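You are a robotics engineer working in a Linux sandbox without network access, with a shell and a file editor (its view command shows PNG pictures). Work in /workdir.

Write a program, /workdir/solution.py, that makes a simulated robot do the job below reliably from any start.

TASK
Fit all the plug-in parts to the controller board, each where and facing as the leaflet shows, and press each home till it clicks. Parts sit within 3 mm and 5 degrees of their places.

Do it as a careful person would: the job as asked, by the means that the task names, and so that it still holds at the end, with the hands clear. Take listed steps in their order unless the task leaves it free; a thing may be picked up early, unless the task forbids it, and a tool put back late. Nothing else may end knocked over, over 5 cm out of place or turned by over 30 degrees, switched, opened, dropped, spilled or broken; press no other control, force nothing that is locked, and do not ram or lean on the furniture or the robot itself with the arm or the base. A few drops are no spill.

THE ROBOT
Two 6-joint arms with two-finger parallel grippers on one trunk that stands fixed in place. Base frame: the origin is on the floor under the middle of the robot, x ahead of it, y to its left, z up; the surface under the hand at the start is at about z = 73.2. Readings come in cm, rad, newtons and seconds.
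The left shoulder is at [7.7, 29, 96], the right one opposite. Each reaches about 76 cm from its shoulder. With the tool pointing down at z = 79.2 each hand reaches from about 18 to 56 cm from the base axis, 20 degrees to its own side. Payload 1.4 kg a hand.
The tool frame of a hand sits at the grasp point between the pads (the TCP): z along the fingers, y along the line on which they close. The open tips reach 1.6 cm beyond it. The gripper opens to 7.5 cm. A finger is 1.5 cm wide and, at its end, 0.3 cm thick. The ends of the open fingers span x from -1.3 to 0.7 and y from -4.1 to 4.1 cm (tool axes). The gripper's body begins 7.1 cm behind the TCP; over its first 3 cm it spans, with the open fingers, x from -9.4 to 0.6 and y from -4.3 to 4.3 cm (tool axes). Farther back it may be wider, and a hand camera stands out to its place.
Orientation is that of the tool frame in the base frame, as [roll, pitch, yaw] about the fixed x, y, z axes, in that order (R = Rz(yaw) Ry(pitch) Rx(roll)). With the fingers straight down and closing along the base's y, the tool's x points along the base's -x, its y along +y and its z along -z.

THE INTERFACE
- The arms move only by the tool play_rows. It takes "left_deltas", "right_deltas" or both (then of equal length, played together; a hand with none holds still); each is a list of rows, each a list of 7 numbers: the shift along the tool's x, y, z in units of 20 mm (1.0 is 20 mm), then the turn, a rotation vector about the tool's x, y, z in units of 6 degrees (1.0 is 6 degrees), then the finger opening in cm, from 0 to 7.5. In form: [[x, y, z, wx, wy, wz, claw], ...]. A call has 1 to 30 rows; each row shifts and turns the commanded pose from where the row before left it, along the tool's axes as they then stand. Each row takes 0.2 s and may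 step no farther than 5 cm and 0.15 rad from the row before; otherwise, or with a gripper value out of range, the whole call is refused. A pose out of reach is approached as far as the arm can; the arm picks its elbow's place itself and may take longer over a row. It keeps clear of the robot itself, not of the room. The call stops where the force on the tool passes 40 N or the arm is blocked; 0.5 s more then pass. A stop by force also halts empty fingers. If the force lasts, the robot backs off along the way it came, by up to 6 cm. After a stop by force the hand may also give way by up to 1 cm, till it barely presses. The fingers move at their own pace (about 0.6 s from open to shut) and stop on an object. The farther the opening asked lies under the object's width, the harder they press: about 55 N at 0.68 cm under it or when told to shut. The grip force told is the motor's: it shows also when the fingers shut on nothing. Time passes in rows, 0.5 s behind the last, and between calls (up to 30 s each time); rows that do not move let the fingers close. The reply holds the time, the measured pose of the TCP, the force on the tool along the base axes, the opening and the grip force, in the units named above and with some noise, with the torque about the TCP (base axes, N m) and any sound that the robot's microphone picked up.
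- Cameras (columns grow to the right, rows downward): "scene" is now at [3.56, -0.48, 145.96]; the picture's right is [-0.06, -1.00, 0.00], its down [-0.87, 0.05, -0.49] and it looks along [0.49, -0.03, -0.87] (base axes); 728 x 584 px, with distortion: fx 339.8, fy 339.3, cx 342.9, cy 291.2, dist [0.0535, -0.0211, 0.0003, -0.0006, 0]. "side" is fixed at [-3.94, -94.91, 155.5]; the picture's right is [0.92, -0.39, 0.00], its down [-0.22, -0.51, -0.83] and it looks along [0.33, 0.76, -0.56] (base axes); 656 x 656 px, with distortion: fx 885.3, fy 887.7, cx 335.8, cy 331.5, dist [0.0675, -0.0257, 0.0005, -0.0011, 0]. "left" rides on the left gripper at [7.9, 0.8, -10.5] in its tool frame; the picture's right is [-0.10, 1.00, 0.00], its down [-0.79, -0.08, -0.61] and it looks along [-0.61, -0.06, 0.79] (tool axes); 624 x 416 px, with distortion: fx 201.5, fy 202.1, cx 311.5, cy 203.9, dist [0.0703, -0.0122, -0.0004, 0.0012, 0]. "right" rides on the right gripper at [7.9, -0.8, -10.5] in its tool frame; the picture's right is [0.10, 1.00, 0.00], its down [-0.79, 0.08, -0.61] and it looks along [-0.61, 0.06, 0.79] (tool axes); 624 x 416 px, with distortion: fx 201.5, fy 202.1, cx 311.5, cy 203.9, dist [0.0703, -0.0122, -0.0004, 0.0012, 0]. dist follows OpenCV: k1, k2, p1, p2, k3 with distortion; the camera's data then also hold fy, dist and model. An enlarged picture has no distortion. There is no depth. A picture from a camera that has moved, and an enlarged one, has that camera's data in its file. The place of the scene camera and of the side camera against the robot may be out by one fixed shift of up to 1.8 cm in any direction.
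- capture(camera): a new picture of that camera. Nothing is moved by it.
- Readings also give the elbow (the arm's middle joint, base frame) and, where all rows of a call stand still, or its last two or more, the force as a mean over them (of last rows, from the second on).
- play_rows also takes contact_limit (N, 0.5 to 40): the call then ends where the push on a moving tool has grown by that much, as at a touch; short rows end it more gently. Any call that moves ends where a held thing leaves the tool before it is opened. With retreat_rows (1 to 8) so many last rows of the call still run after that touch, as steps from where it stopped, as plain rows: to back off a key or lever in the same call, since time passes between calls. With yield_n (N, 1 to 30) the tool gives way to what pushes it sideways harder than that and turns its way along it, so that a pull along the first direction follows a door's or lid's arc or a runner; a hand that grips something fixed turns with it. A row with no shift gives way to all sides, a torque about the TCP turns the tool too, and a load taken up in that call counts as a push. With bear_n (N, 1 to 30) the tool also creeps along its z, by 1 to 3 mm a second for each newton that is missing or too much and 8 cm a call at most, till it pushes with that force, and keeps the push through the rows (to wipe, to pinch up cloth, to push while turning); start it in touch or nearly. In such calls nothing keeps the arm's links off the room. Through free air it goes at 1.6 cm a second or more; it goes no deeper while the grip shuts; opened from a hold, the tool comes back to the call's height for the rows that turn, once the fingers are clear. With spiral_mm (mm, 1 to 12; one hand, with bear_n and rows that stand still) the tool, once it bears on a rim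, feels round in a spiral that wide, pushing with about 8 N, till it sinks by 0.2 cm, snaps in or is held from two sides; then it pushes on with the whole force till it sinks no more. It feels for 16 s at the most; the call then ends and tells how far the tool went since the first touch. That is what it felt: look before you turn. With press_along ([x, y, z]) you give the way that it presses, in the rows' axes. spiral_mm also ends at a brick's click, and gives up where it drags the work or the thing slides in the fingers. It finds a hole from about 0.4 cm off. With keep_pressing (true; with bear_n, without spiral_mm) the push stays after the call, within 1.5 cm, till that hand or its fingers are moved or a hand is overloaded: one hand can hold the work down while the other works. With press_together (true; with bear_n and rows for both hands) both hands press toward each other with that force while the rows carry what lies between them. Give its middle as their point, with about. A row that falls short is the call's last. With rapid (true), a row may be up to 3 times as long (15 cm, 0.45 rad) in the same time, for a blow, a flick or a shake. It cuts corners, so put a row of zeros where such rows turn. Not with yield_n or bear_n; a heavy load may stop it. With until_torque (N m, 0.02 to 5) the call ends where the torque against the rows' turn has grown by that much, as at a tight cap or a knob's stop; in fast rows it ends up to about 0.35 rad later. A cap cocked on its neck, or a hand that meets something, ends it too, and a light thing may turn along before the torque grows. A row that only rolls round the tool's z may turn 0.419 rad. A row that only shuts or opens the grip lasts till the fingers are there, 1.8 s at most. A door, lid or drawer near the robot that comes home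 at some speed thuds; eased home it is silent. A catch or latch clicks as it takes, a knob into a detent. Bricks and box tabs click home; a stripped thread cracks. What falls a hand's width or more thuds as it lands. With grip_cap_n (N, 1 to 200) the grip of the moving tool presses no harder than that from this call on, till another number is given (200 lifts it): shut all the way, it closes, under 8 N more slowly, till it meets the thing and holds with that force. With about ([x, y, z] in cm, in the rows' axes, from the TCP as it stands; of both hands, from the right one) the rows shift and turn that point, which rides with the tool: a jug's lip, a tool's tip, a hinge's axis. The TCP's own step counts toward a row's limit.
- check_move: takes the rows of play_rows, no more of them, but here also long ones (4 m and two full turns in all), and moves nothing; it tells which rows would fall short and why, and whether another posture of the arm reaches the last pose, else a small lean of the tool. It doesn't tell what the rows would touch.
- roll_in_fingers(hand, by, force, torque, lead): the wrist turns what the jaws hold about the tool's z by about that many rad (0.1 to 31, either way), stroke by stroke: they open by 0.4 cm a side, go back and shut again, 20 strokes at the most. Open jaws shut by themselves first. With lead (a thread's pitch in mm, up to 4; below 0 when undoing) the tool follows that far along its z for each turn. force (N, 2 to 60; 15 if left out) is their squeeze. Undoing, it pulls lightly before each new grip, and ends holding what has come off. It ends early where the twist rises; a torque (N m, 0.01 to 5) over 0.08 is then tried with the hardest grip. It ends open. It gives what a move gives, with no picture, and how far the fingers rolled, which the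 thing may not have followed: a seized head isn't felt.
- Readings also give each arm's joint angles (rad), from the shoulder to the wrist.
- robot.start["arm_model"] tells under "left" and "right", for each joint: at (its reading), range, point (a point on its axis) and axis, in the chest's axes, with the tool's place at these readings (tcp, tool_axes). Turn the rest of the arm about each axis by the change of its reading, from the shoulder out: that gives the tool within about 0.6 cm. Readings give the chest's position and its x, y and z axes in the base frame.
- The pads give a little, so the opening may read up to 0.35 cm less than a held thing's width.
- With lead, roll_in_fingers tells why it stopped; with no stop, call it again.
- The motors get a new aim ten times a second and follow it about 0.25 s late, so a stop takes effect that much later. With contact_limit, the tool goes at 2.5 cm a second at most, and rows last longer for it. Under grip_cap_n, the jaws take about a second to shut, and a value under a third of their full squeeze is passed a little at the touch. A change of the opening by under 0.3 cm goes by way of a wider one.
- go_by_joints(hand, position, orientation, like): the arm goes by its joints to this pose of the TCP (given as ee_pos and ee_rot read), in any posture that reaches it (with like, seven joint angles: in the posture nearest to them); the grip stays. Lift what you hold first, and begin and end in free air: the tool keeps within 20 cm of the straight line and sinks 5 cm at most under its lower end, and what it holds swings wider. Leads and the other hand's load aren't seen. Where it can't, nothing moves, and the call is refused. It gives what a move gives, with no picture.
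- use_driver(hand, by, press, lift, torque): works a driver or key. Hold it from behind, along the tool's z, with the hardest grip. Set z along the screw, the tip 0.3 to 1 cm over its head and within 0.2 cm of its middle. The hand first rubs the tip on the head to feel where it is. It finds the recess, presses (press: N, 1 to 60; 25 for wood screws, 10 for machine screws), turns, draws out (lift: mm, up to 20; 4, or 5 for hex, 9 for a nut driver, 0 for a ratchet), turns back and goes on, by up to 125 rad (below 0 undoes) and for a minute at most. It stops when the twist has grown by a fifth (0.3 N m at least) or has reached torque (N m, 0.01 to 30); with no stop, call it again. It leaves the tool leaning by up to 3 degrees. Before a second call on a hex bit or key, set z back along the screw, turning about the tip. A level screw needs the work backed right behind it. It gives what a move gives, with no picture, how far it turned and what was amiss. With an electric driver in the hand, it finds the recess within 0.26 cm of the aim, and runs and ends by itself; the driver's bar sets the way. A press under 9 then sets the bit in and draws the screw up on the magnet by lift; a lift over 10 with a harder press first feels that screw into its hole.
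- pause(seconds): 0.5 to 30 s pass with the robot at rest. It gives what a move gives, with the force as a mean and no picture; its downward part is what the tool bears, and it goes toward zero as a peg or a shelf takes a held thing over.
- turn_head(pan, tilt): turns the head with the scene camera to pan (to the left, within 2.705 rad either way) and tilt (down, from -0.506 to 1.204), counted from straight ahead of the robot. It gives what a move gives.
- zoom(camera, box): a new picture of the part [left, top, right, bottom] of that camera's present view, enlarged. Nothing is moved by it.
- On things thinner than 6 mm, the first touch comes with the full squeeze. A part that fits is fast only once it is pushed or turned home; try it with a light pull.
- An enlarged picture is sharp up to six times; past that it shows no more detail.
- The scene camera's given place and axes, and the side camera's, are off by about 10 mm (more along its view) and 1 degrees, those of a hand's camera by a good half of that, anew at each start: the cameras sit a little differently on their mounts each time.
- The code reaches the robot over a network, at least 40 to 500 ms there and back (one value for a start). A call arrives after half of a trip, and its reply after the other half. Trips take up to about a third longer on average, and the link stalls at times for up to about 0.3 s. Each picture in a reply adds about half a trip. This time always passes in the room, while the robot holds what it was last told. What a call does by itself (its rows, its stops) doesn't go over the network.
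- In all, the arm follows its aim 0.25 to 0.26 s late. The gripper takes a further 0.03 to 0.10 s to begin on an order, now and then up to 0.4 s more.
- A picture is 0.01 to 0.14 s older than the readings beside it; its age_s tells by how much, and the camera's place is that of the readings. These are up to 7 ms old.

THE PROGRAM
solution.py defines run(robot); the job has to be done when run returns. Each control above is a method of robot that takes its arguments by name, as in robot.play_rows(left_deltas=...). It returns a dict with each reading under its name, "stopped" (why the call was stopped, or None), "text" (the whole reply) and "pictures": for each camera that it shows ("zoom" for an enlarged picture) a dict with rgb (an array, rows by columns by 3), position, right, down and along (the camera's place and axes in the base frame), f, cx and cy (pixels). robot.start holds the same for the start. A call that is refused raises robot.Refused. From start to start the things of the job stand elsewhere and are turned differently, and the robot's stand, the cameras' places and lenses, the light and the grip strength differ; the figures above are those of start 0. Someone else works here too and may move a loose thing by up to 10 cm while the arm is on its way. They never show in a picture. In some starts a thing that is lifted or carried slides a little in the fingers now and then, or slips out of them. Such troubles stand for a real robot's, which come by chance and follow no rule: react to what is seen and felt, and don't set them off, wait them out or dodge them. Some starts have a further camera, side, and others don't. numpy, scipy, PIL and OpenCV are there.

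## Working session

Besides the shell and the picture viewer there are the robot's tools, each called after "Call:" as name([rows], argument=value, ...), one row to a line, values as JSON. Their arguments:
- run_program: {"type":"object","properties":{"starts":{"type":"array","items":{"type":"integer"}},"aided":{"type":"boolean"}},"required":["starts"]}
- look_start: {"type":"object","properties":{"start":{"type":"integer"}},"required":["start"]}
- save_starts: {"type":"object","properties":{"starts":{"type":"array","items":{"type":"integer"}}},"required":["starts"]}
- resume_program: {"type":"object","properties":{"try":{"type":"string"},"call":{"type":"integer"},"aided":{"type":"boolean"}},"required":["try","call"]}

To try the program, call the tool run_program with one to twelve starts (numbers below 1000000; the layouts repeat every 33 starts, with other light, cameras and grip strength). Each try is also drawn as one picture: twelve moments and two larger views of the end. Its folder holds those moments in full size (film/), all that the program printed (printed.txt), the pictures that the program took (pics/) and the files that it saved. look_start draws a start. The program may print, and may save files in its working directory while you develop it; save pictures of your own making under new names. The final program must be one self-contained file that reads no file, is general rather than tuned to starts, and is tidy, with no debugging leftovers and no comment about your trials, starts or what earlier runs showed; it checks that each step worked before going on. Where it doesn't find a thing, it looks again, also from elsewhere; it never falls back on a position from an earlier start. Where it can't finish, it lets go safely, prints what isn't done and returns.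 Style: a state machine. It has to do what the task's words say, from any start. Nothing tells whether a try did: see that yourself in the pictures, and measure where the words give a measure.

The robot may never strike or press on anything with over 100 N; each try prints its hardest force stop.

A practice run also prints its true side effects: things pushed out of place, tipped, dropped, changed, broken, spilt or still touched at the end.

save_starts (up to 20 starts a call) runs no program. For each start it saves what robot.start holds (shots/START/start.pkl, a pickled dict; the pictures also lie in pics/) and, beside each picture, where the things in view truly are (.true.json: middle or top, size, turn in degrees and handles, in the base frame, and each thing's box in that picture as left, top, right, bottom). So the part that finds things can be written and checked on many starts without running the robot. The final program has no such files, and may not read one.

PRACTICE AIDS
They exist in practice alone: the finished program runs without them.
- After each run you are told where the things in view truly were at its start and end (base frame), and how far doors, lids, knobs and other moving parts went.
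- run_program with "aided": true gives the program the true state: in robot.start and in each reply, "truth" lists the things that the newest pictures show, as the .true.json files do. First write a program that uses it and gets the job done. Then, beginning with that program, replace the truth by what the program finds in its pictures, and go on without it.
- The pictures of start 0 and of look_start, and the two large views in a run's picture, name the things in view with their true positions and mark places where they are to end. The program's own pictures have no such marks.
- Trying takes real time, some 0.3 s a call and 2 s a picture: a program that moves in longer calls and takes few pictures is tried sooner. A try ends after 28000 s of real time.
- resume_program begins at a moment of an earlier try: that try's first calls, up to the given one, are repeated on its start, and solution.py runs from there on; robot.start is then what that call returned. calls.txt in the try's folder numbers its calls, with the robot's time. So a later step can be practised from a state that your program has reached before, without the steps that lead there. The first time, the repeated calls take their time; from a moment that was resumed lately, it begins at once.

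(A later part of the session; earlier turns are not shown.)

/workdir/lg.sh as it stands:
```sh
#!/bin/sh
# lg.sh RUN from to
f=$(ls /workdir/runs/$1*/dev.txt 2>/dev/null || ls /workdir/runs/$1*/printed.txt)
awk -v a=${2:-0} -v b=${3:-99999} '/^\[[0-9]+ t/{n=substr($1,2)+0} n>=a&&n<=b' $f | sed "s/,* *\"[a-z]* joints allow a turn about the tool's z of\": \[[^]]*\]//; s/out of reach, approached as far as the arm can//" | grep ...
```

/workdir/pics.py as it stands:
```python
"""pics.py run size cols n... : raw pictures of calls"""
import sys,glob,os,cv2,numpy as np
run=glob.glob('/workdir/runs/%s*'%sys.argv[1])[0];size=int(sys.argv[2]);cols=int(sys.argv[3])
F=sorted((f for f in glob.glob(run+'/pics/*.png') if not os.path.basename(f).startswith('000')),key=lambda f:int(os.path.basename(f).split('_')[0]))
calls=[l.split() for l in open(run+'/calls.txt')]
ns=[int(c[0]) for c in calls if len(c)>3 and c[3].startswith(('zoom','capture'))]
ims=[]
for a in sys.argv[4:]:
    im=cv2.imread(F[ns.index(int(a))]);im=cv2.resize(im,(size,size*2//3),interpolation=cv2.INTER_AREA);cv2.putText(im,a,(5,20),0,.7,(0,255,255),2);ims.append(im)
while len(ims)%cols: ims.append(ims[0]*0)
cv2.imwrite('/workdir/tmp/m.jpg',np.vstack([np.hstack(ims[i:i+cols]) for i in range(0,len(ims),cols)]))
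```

```bash
cd /workdir && ./lg.sh 045_start150 28 160 | grep -v "extra\|creep\|check\|push" | cut -c1-170 | sed -n '1,200p' | grep -v "\] \(grasp\|lift\|inspect\|decide\|choose\)" | head -110; sed -n 14,28p runs/045_start150/dev.txt
```

```text
[31 t58 r63] find_parts 
    blue driver [58.9  1.7 74.3] tilt 0 yaw 85 score 1.17
    blue driver [ 34.3 -22.7  75.2] tilt 0 yaw -56 score 1.19
    blue driver [49.6 -7.1 74.3] tilt 0 yaw 104 score 1.20
    purple driver [38.1 20.9 74.4] tilt 11 yaw 178 score 1.23
    processor [22.2  5.7 74. ] tilt 0 yaw -45 score 0.96
    relay [ 48.5 -21.1  74.8] tilt 0 yaw 68 score 1.48
    card [45.4 12.3 75.1] tilt 1 yaw -91 score 1.35
    green plug [ 44.9 -31.7  74.2] tilt 0 yaw 167 score 1.56
    orange plug [ 25.5 -51.2  74.2] tilt 1 yaw 85 score 1.73
    grey plug [ 21.4 -18.6  74.2] tilt 1 yaw 115 score 1.41
    red fuse [ 29.2 -16.2  73.6] tilt 72 yaw -146 score 1.87
    green fuse [ 42.6 -29.6  73.3] tilt 87 yaw 85 score 1.74
    bridge [ 44.  -41.9  75.3] tilt 2 yaw 88 score 1.56
[31 t58 r148] approach blue driver
   plan 6.5 r x+0- tip[0.15, 0.14, 1.6] put [ 52. -15.  73.]
   #33 locate 1.37 [ 0.5 -0.1 -0.3] [ 0.08 -0.06 -0.01]
   plan 6.5 r x+0- tip[0.15, 0.14, 1.6] put [ 52. -15.  73.]
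[33 t83 r168] straddle blue driver
   reach 2 calls [-0.   -0.03 -0.01]
   reach 1 calls [0.05 0.12 0.04]
[38 t90 r172] loosen blue driver
   stroke [ 6.57 -3.06  0.87] yaw 138 w 1.01 tq -0.44
   stroke [ 6.91 -3.13  0.84] yaw 110 w 1.01 tq 0.37
   stroke [ 7.11 -3.    0.85] yaw 138 w 1.0 tq -0.47
   stroke [ 7.48 -3.03  0.86] yaw 111 w 1.01 tq 0.42
   stroke [ 7.57 -2.96  0.86] yaw 136 w 1.0 tq -0.5
   stroke [ 7.9  -3.18  0.83] yaw 111 w 0.99 tq 0.44
   stroke [ 8.02 -3.41  0.76] yaw 137 w 1.0 tq -0.45
   stroke [ 8.36 -3.52  0.86] yaw 111 w 0.99 tq 0.46
   stroke [ 8.53 -3.73  0.77] yaw 137 w 1.0 tq -0.45
   stroke [ 8.81 -3.84  0.86] yaw 111 w 0.99 tq 0.4
   stroke [ 9.02 -4.    0.79] yaw 137 w 1.0 tq -0.42
   stroke [ 9.32 -4.25  0.85] yaw 109 w 0.99 tq 0.24
   stroke [ 9.58 -3.94  0.93] yaw 139 w 0.99 tq -0.27
   stroke [ 9.69 -4.49  0.88] yaw 110 w 0.99 tq 0.26
   stroke [12.6  -8.01  1.44] yaw 140 w 0.99 tq -0.03
   #55 hold 0.87 w0.99 [-0.1  0.7  1.3] [-0.03  0.03  0.07]
   next 4.7 r x+0- tip[0.18, 0.1, 1.54] put [ 52. -15.  73.]
[55 t110 r189] put_down blue driver
[60 t120 r197] approach blue driver
   plan 1.0 r y+0- tip[0.26, 0.0, 1.32] fit
   #62 locate 1.51 [-0.4  0.4 -0.2] [ 0.12 -0.15 -0.03]
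   plan 1.0 r y+0- tip[0.26, 0.0, 1.32] fit
[62 t123 r200] straddle blue driver
   reach 2 calls [-0.01  0.05  0.08]
   reach 1 calls [-0.    0.11 -0.06]
   #69 hold 0.83 w1.29 [ 0.1 -0.9 -0.3] [-0.08  0.03  0.05]
   next 0.5 r y+0- tip[0.32, 0.03, 1.34] fit
[69 t131 r205] align blue driver
   #71 hold 0.83 w1.28 [-0.1  0.4 -0.1] [-0.01  0.    0.03]
   #71 board 0.57 [ 0.4 -0.2 -0.2] [-0.19  0.13 -0.05]
      off [-0.08 -0.21  1.63] [-0.4 -0.   0.1] F [-0. -0.  2.] e -0.06 
[71 t135 r209] set_on blue driver
   reach 1 calls [ 0.09 -0.05  0.07]
   #81 hold 0.83 w1.28 [ 0.1 -0.2  0.1] [ 0.02 -0.   -0.03]
   #81 board 0.54 [-0.  0.  0.] [-0.   -0.02 -0.01]
      TOUCH 0.77 [-0.03 -0.09 -0.08] [-0.7  0.2 -0.2] F [0. 0. 3.] e -0.06 
[81 t145 r222] press blue driver
   #84 play_rows STOP None HEARD snap
[89 t155 r229] verify blue driver
   #90 board 0.52 [ 0.3 -0.1  0.3] [-0.   -0.   -0.07]
   #90 home 0.77 [-0.7  0.4  0.4] [ 0.03 -0.03  0.13]
Fitted the blue driver (X).
[90 t155 r231] approach blue driver
   plan 1.0 r y+15- tip[-0.03, 0.0, 1.46] fit
   #92 locate 1.58 [-0.9 -1.4  0.6] [ 0.32 -0.14 -0.04]
   plan 1.0 r y+15- tip[-0.03, 0.0, 1.46] fit
[92 t159 r234] straddle blue driver
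   reach 1 calls [0.02 0.11 0.02]
   reach 2 calls [-0.02  0.04 -0.1 ]
   #99 hold 0.85 w1.28 [ 0.3 -0.4 -0.2] [-0.09  0.03  0.06]
   next 0.5 r y+15- tip[0.0, 0.02, 1.58] fit
[99 t167 r240] align blue driver
   #101 hold 0.40 w0.01 [0.4 7.9 0.5] [-0.35 -0.13 -0.17]
TROUBLE the blue driver has slipped
[101 t171 r243] recover blue driver
[104 t178 r247] look_around blue driver
[113 t179 r257] find_parts blue driver
[113 t179 r282] approach blue driver
   plan 6.5 l x-30+ tip[0.15, -0.05, 1.87] put [52. -7. 73.]
   #115 locate 1.40 [0.2 0.5 0.7] [ 0.12  0.49 -0.24]
   plan 6.5 l x-30+ tip[0.15, -0.05, 1.87] put [52. -7. 73.]
[115 t204 r294] straddle blue driver
   reach 2 calls [-0.19  0.09 -0.12]
   reach 2 calls [ 0.04 -0.03  0.02]
   #123 hold 0.81 w0.99 [-0.1  1.4 -1.2] [-0.14 -0.01  0.12]
   next 5.4 l x-30+ tip[0.15, -0.17, 1.9] put [52. -7. 73.]
[123 t214 r299] put_down blue driver
[128 t222 r305] approach blue driver
   plan 1.2 r y+0- tip[0.26, 0.0, 1.32] fit
   #131 locate 1.50 [-0.2  0.7  0.4] [ 0.03 -0.39 -0.  ]
   plan 1.2 r y+0- tip[0.26, 0.0, 1.32] fit
[131 t233 r311] straddle blue driver
   reach 1 calls [ 0.13 -0.14  0.12]
   reach 1 calls [ 0.05 -0.02  0.04]
   #137 hold 0.80 w1.27 [-0.1 -0.4  0.2] [-0.08  0.03  0.06]
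   next 0.5 r y+0- tip[0.41, 0.03, 1.27] fit
[137 t240 r316] align blue driver
   #139 hold 0.80 w1.26 [ 0.   0.3 -0. ] [-0.01  0.01  0.01]
   #139 board 0.56 [-0.2  0.2  0.1] [-0.13  0.06  0.03]
      off [-0.05 -0.27  1.75] [ 0.1 -0.2  0.2] F [ 0. -0.  2.] e -0.06 
[139 t245 r321] set_on blue driver
   reach 1 calls [ 0.08 -0.05 -0.1 ]
   #149 hold 0.80 w1.26 [-0.   0.5  0.1] [ 0.01 -0.01 -0.  ]
   #149 board 0.52 [ 0.1 -0.2 -0.2] [-0.05  0.03 -0.1 ]
      TOUCH 0.93 [-0.02 -0.01 -0.07] [-0.5 -0.1 -0. ] F [-0. -1.  4.] e -0.06 
[149 t255 r329] press blue driver
   #152 play_rows STOP None HEARD snap
[157 t265 r335] verify blue driver
    blue driver [58.9  1.7 74.3] tilt 0 yaw 85 score 1.17
    blue driver [ 34.3 -22.7  75.2] tilt 0 yaw -56 score 1.19
    blue driver [49.6 -7.1 74.3] tilt 0 yaw 104 score 1.20
    purple driver [38.1 20.9 74.4] tilt 11 yaw 178 score 1.23
    processor [22.2  5.7 74. ] tilt 0 yaw -45 score 0.96
    relay [ 48.5 -21.1  74.8] tilt 0 yaw 68 score 1.48
    card [45.4 12.3 75.1] tilt 1 yaw -91 score 1.35
    green plug [ 44.9 -31.7  74.2] tilt 0 yaw 167 score 1.56
    orange plug [ 25.5 -51.2  74.2] tilt 1 yaw 85 score 1.73
    grey plug [ 21.4 -18.6  74.2] tilt 1 yaw 115 score 1.41
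    red fuse [ 29.2 -16.2  73.6] tilt 72 yaw -146 score 1.87
    green fuse [ 42.6 -29.6  73.3] tilt 87 yaw 85 score 1.74
    bridge [ 44.  -41.9  75.3] tilt 2 yaw 88 score 1.56
[31 t58 r148] choose 
[31 t58 r148] approach blue driver
```

```bash
cd /workdir && cat src/finder.py
```

```text
from scene import *

# ---------------------------------------------------------------- finding a part in a picture

ANY_SHADE, UPPER_SHADE, SIDE_SHADE = np.array([(0.3, 1.2), (1.9, 1.0), (0.7, 0.55)], np.float32)
SUNK = 1.1
BLACK, WHITE = MATERIAL_INDEX["black"], MATERIAL_INDEX["white"]


def likeness(misfit):
    return 1 / (1 + (misfit / 1.1) ** 3)


def render(model, T, C, rays):
    """The depth along each ray and the look of what it meets: twice the material, plus one on an upper face."""
    depth, hit, face = model.cast(C, rays)
    upper = T[2, face // 2] * (2 * (face % 2) - 1) > 0.6
    return depth, np.where(hit >= 0, 2 * model.material[hit] + upper, -1)


class Evidence:
    """For a grid over part of a picture: how much better each material explains it than what is known to be there."""

    def __init__(self, picture, camera, low, high, step, known, distance):
        self.picture, self.camera, self.step = picture, camera, step
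        self.uv = grid(low, high, step)
        self.rays = picture.rays(self.uv)
        self.rgb = sum(picture.sample(self.uv + 0.25 * step * np.array(d)) for d in ((1, 1), (1, -1), (-1, 1), (-1, -1))) / 4
        self.depth, look = np.full(self.uv.shape[:2], np.inf), np.full(self.uv.shape[:2], -1)
        self.blind = ~picture.inside(self.uv) | (self.rgb.max(2) < 1)
        for thing in known:
            C = inv(camera) @ thing.T
            near = within(picture, thing.model, C, self.uv)
            if near.any():
                depth, looks = render(thing.model, thing.T, C, self.rays[near])
                look[near] = np.where(depth < self.depth[near], looks, look[near])
                self.depth[near] = np.minimum(depth, self.depth[near])
                self.blind[near] |= np.isfinite(depth) & thing.rough
        for blocker, C in picture.blockers:
            self.blind |= np.isfinite(blocker.depths(C, self.rays.reshape(-1, 3))).reshape(self.blind.shape)
        around = self.surroundings(picture.f / distance)
        self.bounce = 0.65 + 0.35 * around[0] / (around[0] @ GREY + 1)[..., None]
        self.usual = np.max([likeness(1.7 * tint_misfit(self.rgb, colour, ANY_SHADE, 0.2)) for colour in around], axis=0)
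        self.usual = np.maximum(self.usual, self.stripes(distance))
        self.usual[cv2.erode((look >= 0).astype(np.uint8), np.ones((3, 3))) > 0] = 0
        for k in np.unique(look[look >= 0]):
            near = cv2.dilate((look == k).astype(np.uint8), np.ones((3, 3))) > 0
            shade = SHADES[k // 2] * (1 if k % 2 else SIDE_SHADE)
            misfit = tint_misfit(self.rgb[near], COLOURS[k // 2], shade, 0.25)
            self.usual[near] = np.maximum(self.usual[near], likeness(misfit * (1.5 if k % 2 else 0.9)))
        self.foam, self.gains = look == 2 * MATERIAL_INDEX["pink"] + 1, {}

    def surroundings(self, pixels_per_cm):
        """The prevailing colours at three places around each point."""
        picture = self.picture
        if picture.backdrop is None:
            shrink = int(pixels_per_cm / 3) + 1
            small = np.minimum(picture.image[shrink // 2::shrink, shrink // 2::shrink], 255).astype(np.uint8)
            padded = cv2.copyMakeBorder(small, *[20] * 4, cv2.BORDER_REFLECT)
            picture.backdrop = cv2.medianBlur(padded, 27)[20:-20, 20:-20].astype(np.float32), shrink
        small, shrink = picture.backdrop
        return [cv2.remap(small, (self.uv / shrink + side).astype(np.float32), None, cv2.INTER_LINEAR,
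                          borderMode=cv2.BORDER_REPLICATE) for side in ((0, 3), (6, -4), (-6, -4))]

    def stripes(self, distance):
        """How well each point is explained as part of a long seam or edge of the table."""
        V = inv(self.camera)
        P = self.rays * np.minimum((TABLE_GUESS - self.camera[2, 3]) / np.minimum(self.rays @ self.camera[2, :3], -1e-3),
                                   3 * distance)[..., None]
        best = 0
        for axis in V[:3, :2].T:
            ends = [self.picture.sample(self.picture.project(P + d * axis)) for d in (-9.0, 9.0)]
            best = np.maximum(best, np.minimum(*(likeness(1.7 * tint_misfit(self.rgb, c, ANY_SHADE, 0.2)) for c in ends)))
        return best

    def gain(self, material, upper):
        if (material, upper) not in self.gains:
            colour = COLOURS[material] if upper else COLOURS[material] * self.bounce
            like = likeness(tint_misfit(self.rgb, colour, SHADES[material] * (UPPER_SHADE if upper else SIDE_SHADE)))
            if upper and GLOSSY[material]:
                like = np.maximum(like, (1 - self.usual) * likeness(colour_misfit(self.rgb, material)))
            self.gains[material, upper] = np.where(self.blind, 0, like - np.maximum(self.usual, 0.3)).astype(np.float32)
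        return self.gains[material, upper]

    def surplus(self, material):
        return np.maximum(np.maximum(self.gain(material, 0), self.gain(material, 1)), 0)


def spots(evidence, kind, shares, distance, allowed, count):
    """The pixels around which patches of a part's size and of these colours are left unexplained."""
    sigma = 0.4 * kind.model.radius * evidence.picture.f / distance / evidence.step
    amount = 1.0
    for material, share in shares.items():
        surplus = evidence.surplus(material) * allowed
        patches = cv2.GaussianBlur(surplus, (0, 0), sigma) - cv2.GaussianBlur(surplus, (0, 0), 2.5 * sigma)
        amount = amount * (np.maximum(patches, 0) + 0.005) ** (share ** 0.5 / sum(s ** 0.5 for s in shares.values()))
    found, least = [], max(0.1 * amount.max(), 0.012)
    while len(found) < count and amount.max() > least:
        v, u = np.unravel_index(amount.argmax(), amount.shape)
        found.append(evidence.uv[v, u])
        cv2.circle(amount, (int(u), int(v)), int(2.4 * sigma), 0, -1)
    return found


class Sighting:
    """A part's pose in the base frame, with how well its areas and its edges agree with the picture."""

    def __init__(self, T, areas, edges):
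        self.T, self.edges, self.score = T, edges, areas + edges


class Search:
    """The search for one kind of part around a pixel, in every way that it can lie."""

    def __init__(self, kind, picture, camera, pixel, bench, known):
        self.kind, self.model, self.picture, self.camera, self.known = kind, kind.model, picture, camera, known
        self.ray = camera[:3, :3] @ picture.rays(pixel)
        distance = (bench.table + 1.5 - camera[2, 3]) / self.ray[2]
        self.cell = self.model.radius ** 0.7 / 17
        self.play = int(0.45 * self.model.radius / self.cell)
        step = self.cell * picture.f / distance
        half = (1.45 * self.model.radius / self.cell + self.play + 4) * step
        self.seen = Evidence(picture, camera, pixel - half, pixel + half, step, known, distance)
        self.gains = np.zeros((2 * len(MATERIALS) + 1,) + self.seen.depth.shape, np.float32)
        for m in np.unique(self.model.material):
            self.gains[2 * m:2 * m + 2] = self.seen.gain(m, 0), self.seen.gain(m, 1)
        self.gains[-1] = -0.5 * self.seen.surplus(kind.colour)
        if kind.colour == BLACK:
            level, visible = self.seen.rgb.mean(2), ~self.seen.blind
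            for upper, dark in enumerate((45, 85)):
                light = np.clip(level / dark - 1, 0, 0.5) * visible
                self.gains[2 * BLACK + upper] = np.clip(self.gains[2 * BLACK + upper], -0.15, 0.15) - cv2.erode(light, np.ones((5, 5)))
                self.gains[2 * WHITE + upper] = np.maximum(self.gains[2 * WHITE + upper], 1.5 * light - 0.5 * visible)
            self.gains[-1] = -0.25 * self.seen.surplus(BLACK) - 0.5 * self.seen.surplus(WHITE)
        a, b, c = self.model.high - self.model.low
        self.area = (a * b + b * c + a * c) / 3
        self.floors = self.find_floors(bench)

    def on_ray(self, z, ray=None):
        ray = self.ray if ray is None else ray
        return self.camera[:3, 3] + ray * (z - self.camera[2, 3]) / ray[2]

    def find_floors(self, bench):
        """The heights of the surfaces that the part may lie on here."""
        around = grid((-0.8, -0.8), (0.9, 0.9), 0.2).reshape(-1, 2)
        floors = []
        for z in bench.table + np.array([0.0, 0.8, Bench.FOAM_HEIGHT, BOARD_HEIGHT, BOARD_HEIGHT + 0.9]):
            heights = np.concatenate([bench.relief.at(self.on_ray(z + h)[:2] + around) for h in (0.3, 1.2)])
            if np.mean(np.abs(heights - z) < 0.25) > 0.08:
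                floors.append(z)
        return [(z, z > bench.table + 1.2) for z in floors or [bench.table]]

    def rate(self, T, play):
        """How well the areas agree at the best small shift of the pose T, and the pose so shifted."""
        seen, C = self.seen, inv(self.camera) @ T
        corners = (self.picture.project(apply(C, self.model.outline)) - seen.uv[0, 0]) / seen.step
        limits = np.array(seen.depth.shape[::-1]) - play
        (u0, v0), (u1, v1) = (np.clip(c, play, limits).astype(int) for c in (corners.min(0) - 2, corners.max(0) + 4))
        if min(u1 - u0, v1 - v0) < 3:
            return -1.0, T
        depth, look = (a.reshape(v1 - v0, -1) for a in render(self.model, T, C, seen.rays[v0:v1, u0:u1].reshape(-1, 3)))
        v, u = np.nonzero(cv2.dilate((look >= 0).astype(np.uint8), np.ones((5, 5))))
        look, depth = look[v, u], np.where(look >= 0, depth, 0)[v, u]
        shifts = grid((-play, -play), (play + 1, play + 1), 2 if play > 3 else 1).reshape(-1, 2)
        v, u = v + v0 + shifts[:, 1:], u + u0 + shifts[:, :1]
        scores = (self.gains[look, v, u] * (depth < seen.depth[v, u] + 0.05)).sum(1) * self.cell ** 2 / self.area
        middle = apply(C, self.model.centre)
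        ray = self.picture.rays(self.picture.project(middle) + seen.step * shifts[scores.argmax()])
        middle = apply(T, self.model.centre)
        return scores.max(), shifted(T, self.on_ray(middle[2], self.camera[:3, :3] @ ray) - middle)

    def lying(self, R, floor, ray=None):
        """The pose with the turn R, its middle on the ray and its lowest point on the floor."""
        z = floor - ((self.model.corners - self.model.centre) @ R[2]).min()
        return pose(R, self.on_ray(z, ray) - R @ self.model.centre)

    def climb(self, score, T, floor):
        for step in (0.2, 0.2, 0.2, 0.1, 0.1):
            ray = apply(T, self.model.centre) - self.camera[:3, 3]
            tries = [self.rate(self.lying(rot(s * step * axis) @ T[:3, :3], floor, ray), 2) for axis in np.eye(3) for s in (-1, 1)]
            score, T = max(tries + [(score + 0.01, T)], key=lambda t: t[0])
        return T

    def polish(self, T, firm):
        """Fit the edges from the pose T on; firm keeps its tilt."""
        picture, V = self.picture, inv(self.camera)
        blockers, picture.blockers = picture.blockers, picture.blockers + [
            (thing.model, V @ thing.T) for thing in self.known
            if np.linalg.norm(thing.middle - T[:3, 3]) < thing.model.radius + self.model.radius + 2]
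        tilt, first = 0.03 if firm else 0.2, max(2.5, 1.8 * self.seen.step)
        got = fit(self.model, [(picture, self.camera)], T, (first, 0.7 * first, 2.5, 2, 2),
                  (T, information((tilt, tilt, 0.5), (2, 2, 0.15 if firm else 0.4))), max(2.5, self.seen.step))
        picture.blockers = blockers
        return Sighting(got.T, self.rate(got.T, 0)[0], got.support * min(1.0, got.count / 40))

    def best(self, keep=5):
        """The best sightings, the best one first."""
        tries = []
        for k, rest in enumerate(self.kind.rests):
            floors = [z for z, _ in self.floors] + [z - SUNK for z, soft in self.floors if soft and k == 0]
            for floor in floors:
                for yaw in np.arange(0, math.pi * (1 if self.kind.reversible and abs(rest[2, 2]) > 0.9 else 2), math.pi / 9):
                    tries.append((*self.rate(self.lying(rz(yaw) @ rest, floor), self.play), floor))
        tries.sort(key=lambda t: -t[0])
        chosen = []
        for _, T, floor in tries:
            if len(chosen) < keep and all(angle_between(T, c[1]) > 0.6 or abs(floor - c[2]) > 0.5 for c in chosen):
                chosen.append((*self.rate(T, 2), floor))
        found = [self.polish(T, True) for _, T, _ in chosen]
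        if max(s.edges for s in found) < 0.7:
            for sighting in (self.polish(self.climb(*c), False) for c in chosen):
                sighting.score -= 0.06
                found.append(sighting)
        return sorted(found, key=lambda s: -s.score)


class Sweep:
    """The search for several parts all over a picture."""

    SURE, DOUBTFUL = 1.08, 0.6

    def __init__(self, picture, camera, bench, known, distance):
        self.picture, self.camera, self.bench, self.distance = picture, camera, bench, distance
        self.known, self.tried = bench.things + known, []
        step = max(2, round(0.15 * picture.f / distance))
        self.seen = Evidence(picture, camera, np.zeros(2), picture.size, step, self.known, distance)
        rays = self.seen.rays @ camera[:3, :3].T
        P = camera[:3, 3] + rays * (bench.table - camera[2, 3]) / np.minimum(rays[..., 2:], -1e-3)
        x, y, _ = np.moveaxis(apply(inv(bench.board.T), P), 2, 0)
        self.allowed = (np.abs(x) < 52) & (y > -23) & (P[..., 0] < 78)

    def claim(self, thing):
        self.known.append(thing)
        C = inv(self.camera) @ thing.T
        near = within(self.picture, thing.model, C, self.seen.uv)
        self.allowed[near] &= ~np.isfinite(thing.model.depths(C, self.seen.rays[near]))

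    def confirm(self, part):
        """Whether a part is still seen in its pose."""
        V, distance = inv(self.camera), np.linalg.norm(part.middle - self.camera[:3, 3])
        search = Search(part.kind, self.picture, self.camera, self.picture.project(apply(V, part.middle)), self.bench, self.known)
        start = self.camera @ best_shift(part.model, self.picture, V @ part.T, 0.6 * self.picture.f / distance, 3.0)
        sighting = search.polish(start, True)
        if sighting.score < 0.95 or angle_between(sighting.T, part.T) > 0.2:
            return False
        self.claim(part)
        return True

    def pixels(self, kind, thorough):
        """Where to search for a kind of part; for a drab one in the foams first."""
        plain = [{m: 1.0} for m in kind.shares if m != BLACK]
        tries = [(shares, self.allowed, 4) for shares in plain] if thorough else [(kind.shares, self.allowed, 3)]
        if kind.drab and not thorough:
            tries.insert(0, (plain[0], self.allowed & self.seen.foam, 1))
        for shares, allowed, count in tries:
            for pixel in spots(self.seen, kind, shares, self.distance, allowed, count):
                if not any(k is kind and np.linalg.norm(p - pixel) < 4 * self.seen.step for k, p in self.tried):
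                    self.tried.append((kind, pixel))
                    yield pixel

    def sightings(self, part, thorough):
        for pixel in self.pixels(part.kind, thorough):
            sighting = Search(part.kind, self.picture, self.camera, pixel, self.bench, self.known).best(4)[0]
            middle = apply(sighting.T, part.model.centre)
            if sighting.T[2, 2] > 0.95:
                sighting.score += 0.2 if self.bench.in_foam(middle) else 0.06
            if len(part.missed_from(middle)) < part.patience:
                yield sighting

    def find(self, parts):
        """Set the poses of the parts that are seen; gives those that are not."""
        missing, doubtful = sorted(parts, key=lambda part: (part.kind.drab, -part.model.radius)), []
        for thorough in (False, True):
            for part in list(missing):
                for sighting in self.sightings(part, thorough):
                    if sighting.score > self.SURE + 0.2 * part.kind.drab:
                        part.T, part.score = sighting.T, sighting.score
                        self.claim(part)
                        missing.remove(part)
                        break
                    doubtful.append((sighting, part.kind))
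        for sighting, kind in sorted(doubtful, key=lambda d: -d[0].score):
            part, middle = next((p for p in missing if p.kind is kind), None), apply(sighting.T, kind.model.centre)
            taken = any(np.linalg.norm(thing.middle - middle) < 1.5 for thing in self.known if isinstance(thing, Part))
            if part is not None and sighting.score > self.DOUBTFUL and not taken:
                part.T, part.score = sighting.T, sighting.score
                self.claim(part)
                missing.remove(part)
        return missing
```

```bash
cd /workdir && python pics.py 045_start150 520 3 101 115 139 158 667 695
```

```text
(no output)
```

View /workdir/tmp/m.jpg

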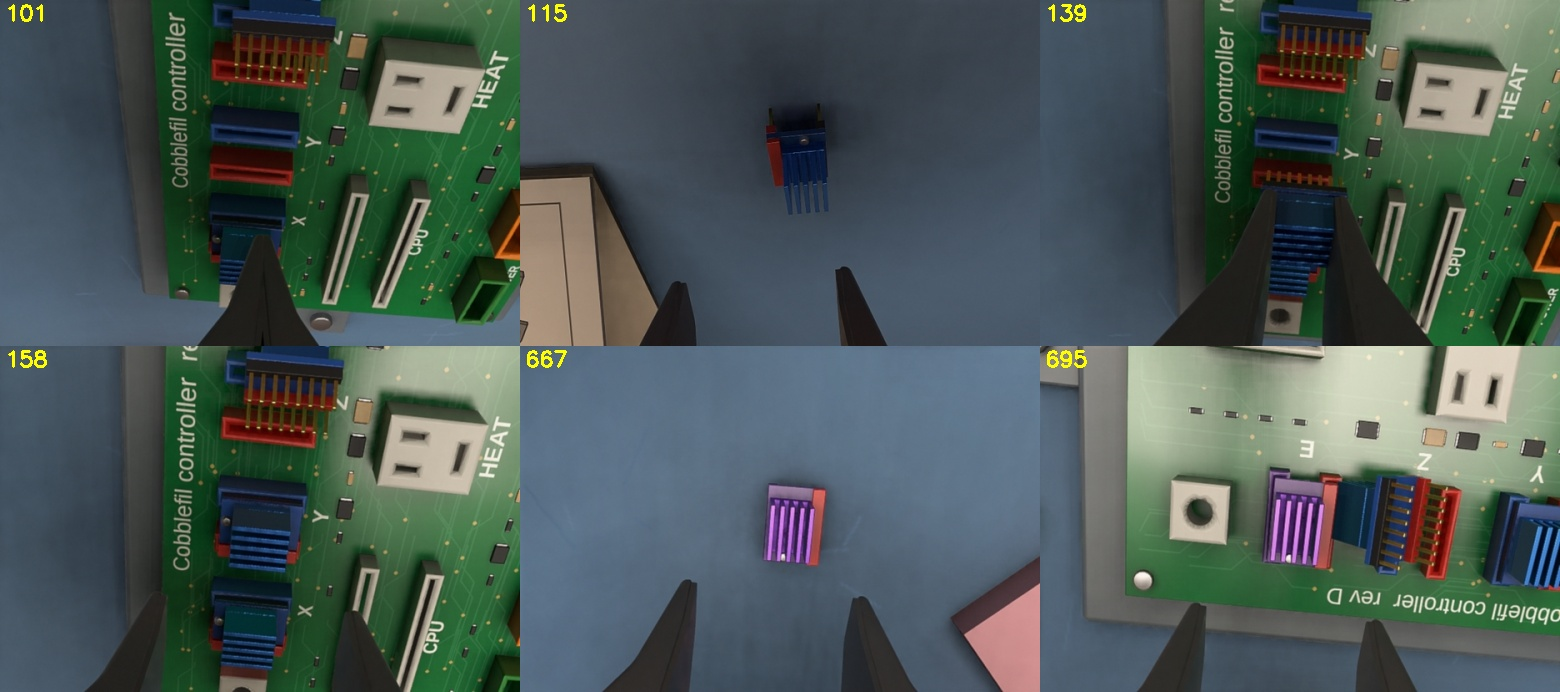

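```bash
cd /workdir && cat loc.py; cat src/devlib.py | head -60; sed -n 1,306p src/vision.py | grep -n "^def \|^class \|    def " ; sed -n 1,94p src/things.py | head -50
```

```text
"""loc.py run n...: replays locate on logged pictures"""
import sys;sys.path.insert(0,'/workdir/src')
from devlib import *
import finder,moves
from job import *
np.set_printoptions(precision=2)
def picture_of(run,n):
    F=sorted((f for f in glob.glob(run+'/pics/*.png') if not os.path.basename(f).startswith('000')),key=lambda f:int(os.path.basename(f).split('_')[0]))
    ns=[int(c[0]) for c in (l.split()[:4] for l in open(run+'/calls.txt')) if len(c)>1 and any(w.startswith(('zoom','capture')) for w in c[1:])]
    return load(F[ns.index(n)])
class FakeArm:
    def __init__(s,run,e): s.e=e;s.run=run;s.width=e['width']
    def camera(s): return s.e['camera']
    def camera_on_tool(s): return s.e['mount']
    @property
    def tool(s): return s.e['camera']@inv(s.e['mount'])
    def look(s,*a):
        p=picture_of(s.run,s.e['n']);p.balance(s.e['gains']);h=gripper_hulls(inv(s.e['mount']),s.width);p.blockers=h[:1]+h[3:];s.p=p;return p
def opened(r):
    run=glob.glob('/workdir/runs/%s*'%r)[0];L=pickle.load(open(run+'/log.pkl','rb'));return run,L,{e['n']:e for e in L['log']}
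def others_of(e):
    out=[]
    for k,T in e['others']: q=Part(KINDS[k]);q.T=T;out.append(q)
    return out
if __name__=='__main__':
    run,L,log=opened(sys.argv[1]);ims=[]
    pol=Search.polish
    def polish(s,T,firm):
        r=pol(s,T,firm);e=pose_error(r.T,part.T,part.model.centre)
        if not firm: print('   a %.2f e %.2f s %.2f'%(r.score-r.edges,r.edges,r.score),np.degrees(e[:3]).round(),e[3:])
        return r
    Search.polish=polish
    for n in map(int,sys.argv[2:]):
        e=log[n];part=Part(KINDS[e['kind']]);part.T=e['T'];arm=FakeArm(run,e)
        T=locate(arm,part,L['bench'],others_of(e));print(n,e['kind'],'%.2f'%part.score,None if T is None else pose_error(T,part.T,part.model.centre))
        ims.append(overlay([(part.model,inv(e['camera'])@(part.T if T is None else T))],arm.p,size=330,pad=40))
    montage(ims,4,labels=sys.argv[2:])
from vision import *
import json,glob,pickle,os
np.set_printoptions(precision=3,suppress=True,linewidth=170)
def load(f):
    p=json.load(open(f[:-4]+'.json'));p['rgb']=cv2.imread(f)[...,::-1]
    if 'dist' in p and p.get('dist'):
        K=np.array([[p['f'],0,p['cx']],[0,p['fy'],p['cy']],[0,0,1]]);K2=K.copy();K2[1,1]=p['f']
        p['rgb']=cv2.undistort(np.ascontiguousarray(p['rgb']),K,np.array(p['dist']),None,K2)
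    q=Picture.of(p);q.name=f;return q
def logpics(run):
    L=[e for e in pickle.load(open(run+'/log.pkl','rb')) if e['reply']['pictures']]
    F=sorted(f for f in glob.glob(run+'/pics/*.png') if not os.path.basename(f).startswith('000'))
    assert len(L)==len(F),(len(L),len(F))
    return list(zip(L,F))
def overlay(items,pic,scale=2,crop=True,pad=15,size=None):
    pts=[]
    for m,C in items:
        e=Edges(m,pic,C,2.5);pts.append(pic.project(apply(C,e.P)))
    uv=np.vstack(pts)
    if crop and len(uv):
        lo=np.maximum(uv.min(0)-pad,0).astype(int);hi=np.minimum(uv.max(0)+pad,pic.size).astype(int)
    else: lo=np.zeros(2,int);hi=pic.size
    if size: scale=size/max(hi-lo)
    im=cv2.resize(pic.rgb[lo[1]:hi[1],lo[0]:hi[0],::-1],None,fx=scale,fy=scale,interpolation=cv2.INTER_CUBIC)
    im=(255*(im/255.)**0.8).astype(np.uint8)
    for k,p in enumerate(pts):
        for q in ((p-lo+.5)*scale-.5): cv2.circle(im,(int(q[0]*16),int(q[1]*16)),10,[(0,255,255),(255,0,255),(255,255,0),(0,0,255)][k%4],-1,cv2.LINE_AA,4)
    return im
def montage(ims,cols,out='/workdir/tmp/m.jpg',labels=None):
    H=max(i.shape[0] for i in ims);W=max(i.shape[1] for i in ims)
    rows=(len(ims)+cols-1)//cols;M=np.zeros((rows*H,cols*W,3),np.uint8)
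    for k,i in enumerate(ims):
        M[k//cols*H:k//cols*H+i.shape[0],k%cols*W:k%cols*W+i.shape[1]]=i
        if labels: cv2.putText(M,str(labels[k]),(k%cols*W+3,k//cols*H+13),0,0.45,(255,255,255),1,cv2.LINE_AA)
    cv2.imwrite(out,M,[cv2.IMWRITE_JPEG_QUALITY,90])
def param_fit(make,th,sig,pics,Cs,reaches=(4,3,2,2,2,2),pixels=3.):
    """joint fit of model parameters and poses"""
    names=[k for k in th if sig.get(k,sig['*'])>0];th=dict(th);th0=dict(th);Cs=list(Cs);n=len(names)
    for reach in reaches:
        m=make(th);ms=[make({**th,k:th[k]+1e-3}) for k in names]
        data=[]
        for p,C in zip(pics,Cs):
            e=Edges(m,p,C,pixels);data.append((e,e.search(p,C,reach),np.array([(mm.points(e.box,e.place)-e.P)/1e-3 for mm in ms])))
        d=np.zeros(n)
        for it in range(3):
            N=n+6*len(pics);H=np.zeros((N,N));b=np.zeros(N);rs=[]
            for i,(p,(e,(found,normal,clear),dP)) in enumerate(zip(pics,data)):
                C=Cs[i];miss,J=edge_system(p,apply(C,e.P+np.tensordot(d,dP,1)),found,normal,apply(C,m.centre))
                Jt=np.einsum('kc,nkc->kn',J[:,3:]@C[:3,:3],dP);JJ=np.hstack([Jt,J]);w=e.weight*clear/(1+(miss/max(.7,reach*.35))**2)**2
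                ix=np.r_[np.arange(n),n+6*i+np.arange(6)];H[np.ix_(ix,ix)]+=JJ.T@(JJ*w[:,None]);b[ix]+=JJ.T@(miss*w);rs.append(np.sqrt(np.sum(w*miss**2)/w.sum()))
            for j,k in enumerate(names):
                s=sig.get(k,sig['*']);H[j,j]+=1/s**2;b[j]+=(th0[k]-th[k]-d[j])/s**2
            H[np.arange(n,N),np.arange(n,N)]+=1
            x=np.linalg.solve(H,b);d+=x[:n]
            for i in range(len(pics)): Cs[i]=shifted(turned(Cs[i],x[n+6*i:n+6*i+3],apply(Cs[i],m.centre)),x[n+6*i+3:n+6*i+6])
        for j,k in enumerate(names): th[k]+=d[j]
    sd=np.sqrt(np.diag(np.linalg.inv(H)))[:n]
    print(' '.join('%s=%.3f(%d)'%(k,th[k],1000*s) for k,s in zip(names,sd)));print('rms',np.array(rs).round(2))
    return th,Cs
23:def tint_misfit(rgb, colour, shade, sheen=0.38, glare=False):
35:def colour_misfit(rgb, material):
39:class Picture:
42:    def __init__(self, rgb, f, cx, cy, T):
48:    def balance(self, gains):
53:    def of(cls, p):
57:    def project(self, P):
60:    def rays(self, uv):
63:    def inside(self, uv, margin=0.0):
66:    def sample(self, uv):
71:    def hidden(self, P):
79:class Model:
82:    def __init__(self, boxes):
95:    def cast(self, C, rays):
116:    def depths(self, C, rays):
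119:    def edge_points(self, spacing):
136:    def points(self, box, place):
140:class Edges:
143:    def __init__(self, model, picture, C, pixels=5.0):
165:    def search(self, picture, C, reach):
193:def edge_normals(picture, C, Q, axis):
199:def edge_system(picture, Q, found, normal, pivot):
206:class Fit:
209:    def __init__(self, T, information, support, count):
213:def fit(model, views, T, reaches=(8, 5, 3, 2, 2), prior=None, pixels=5.0):
245:def pose_error(goal, T, point):
250:def information(turn, shift):
254:def best_shift(model, picture, C, radius, pixels=5.0):
279:    def window(a, p):
295:def find_near(model, picture, C, radius, turns=(0.0,), prior=None, pixels=5.0):
from vision import *

# ---------------------------------------------------------------- the board and its parts
# Axes of the board and of a fitted part: x to the right, y to the back, z up.
# The board's origin is the middle of its top; a part's is the middle of its pins' ends.

BOARD_HEIGHT = 2.06
DRIVER_PLACES = (-4.5, -1.5, 1.5, 4.5)
LIGHT_GRIP, FULL_GRIP = 15, 200


def box(x, y, width, depth, z0, z1, material, weight=1.0):
    return x - width / 2, x + width / 2, y - depth / 2, y + depth / 2, z0, z1, material, weight


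def socket(x, y, width, depth, height, slot_width, slot_depth, material):
    wall_x, wall_y = (width - slot_width) / 2, (depth - slot_depth) / 2
    return ([box(x, y + s * (depth - wall_y) / 2, width, wall_y, 0, height, material) for s in (-1, 1)] +
            [box(x + s * (width - wall_x) / 2, y, wall_x, slot_depth, 0, height, material) for s in (-1, 1)])


def board_model():
    boxes = [box(0, 0, 18.0, 12.28, -0.16, 0, "pcb"), box(0, -0.25, 20.9, 14.8, -BOARD_HEIGHT, -1.26, "steel", 0)]
    for s in (-1, 1):
        boxes += [box(11.6 * s, -0.25, 2.3, 2.4, -BOARD_HEIGHT, -1.7, "steel", 0),
                  box(11.75 * s, -0.25, 0.9, 0.9, -1.7, -1.35, "silver", 0), box(7.0 * s, 3.62, 1.41, 1.41, 0, 1.16, "white")]
        boxes += socket(-5.0, -0.374 + 0.888 * s, 5.07, 0.548, 0.79, 4.77, 0.17, "white")
    for x, colour in zip(DRIVER_PLACES, ("blue", "blue", "blue", "purple")):
        for s, material in ((-1, "red"), (1, colour)):
            boxes += socket(x + 0.638 * s, 3.62, 0.544, 2.256, 0.785, 0.19, 1.89, material)
    boxes.append(box(0.8, -0.27, 1.72, 2.3, 0, 1.06, "white"))
    boxes += socket(5.805, -0.366, 2.8, 0.64, 1.34, 2.53, 0.26, "white")
    for x, width, material in ((-6.6, 2.366, "green"), (-3.41, 1.859, "orange"), (-0.505, 1.343, "grey")):
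        boxes += socket(x, -4.576, width, 1.027, 1.064, width - 0.342, 0.685, material)
    for x in (3.0, 6.407):
        boxes += socket(x, -4.566, 1.865, 0.526, 0.86, 1.55, 0.21, "white") + [box(x, -4.566, 0.3, 0.21, 0, 0.86, "white")]
    return Model(boxes)


def driver_model(colour):
    boxes = [box(0, 0, 1.515, 2.03, 0.86, 1.015, colour), (-0.7575, -0.425, -1.015, 1.015, 1.015, 1.15, "red"),
             box(0.15, 0, 1.1, 1.38, 1.015, 1.34, colour)]
    boxes += [box(0.15 + 0.2465 * i, 0, 0.114, 1.38, 1.34, 2.32, colour) for i in range(-2, 3)]
    for s, material in ((-1, "red"), (1, "black")):
        boxes.append(box(0.635 * s, 0, 0.25, 2.03, 0.61, 0.86, material))
        boxes += [box(0.635 * s, 0.254 * (i - 3.5), 0.064, 0.064, 0, 0.61, "gold", 0.4) for i in range(8)]
    return Model(boxes)


def processor_model():
```

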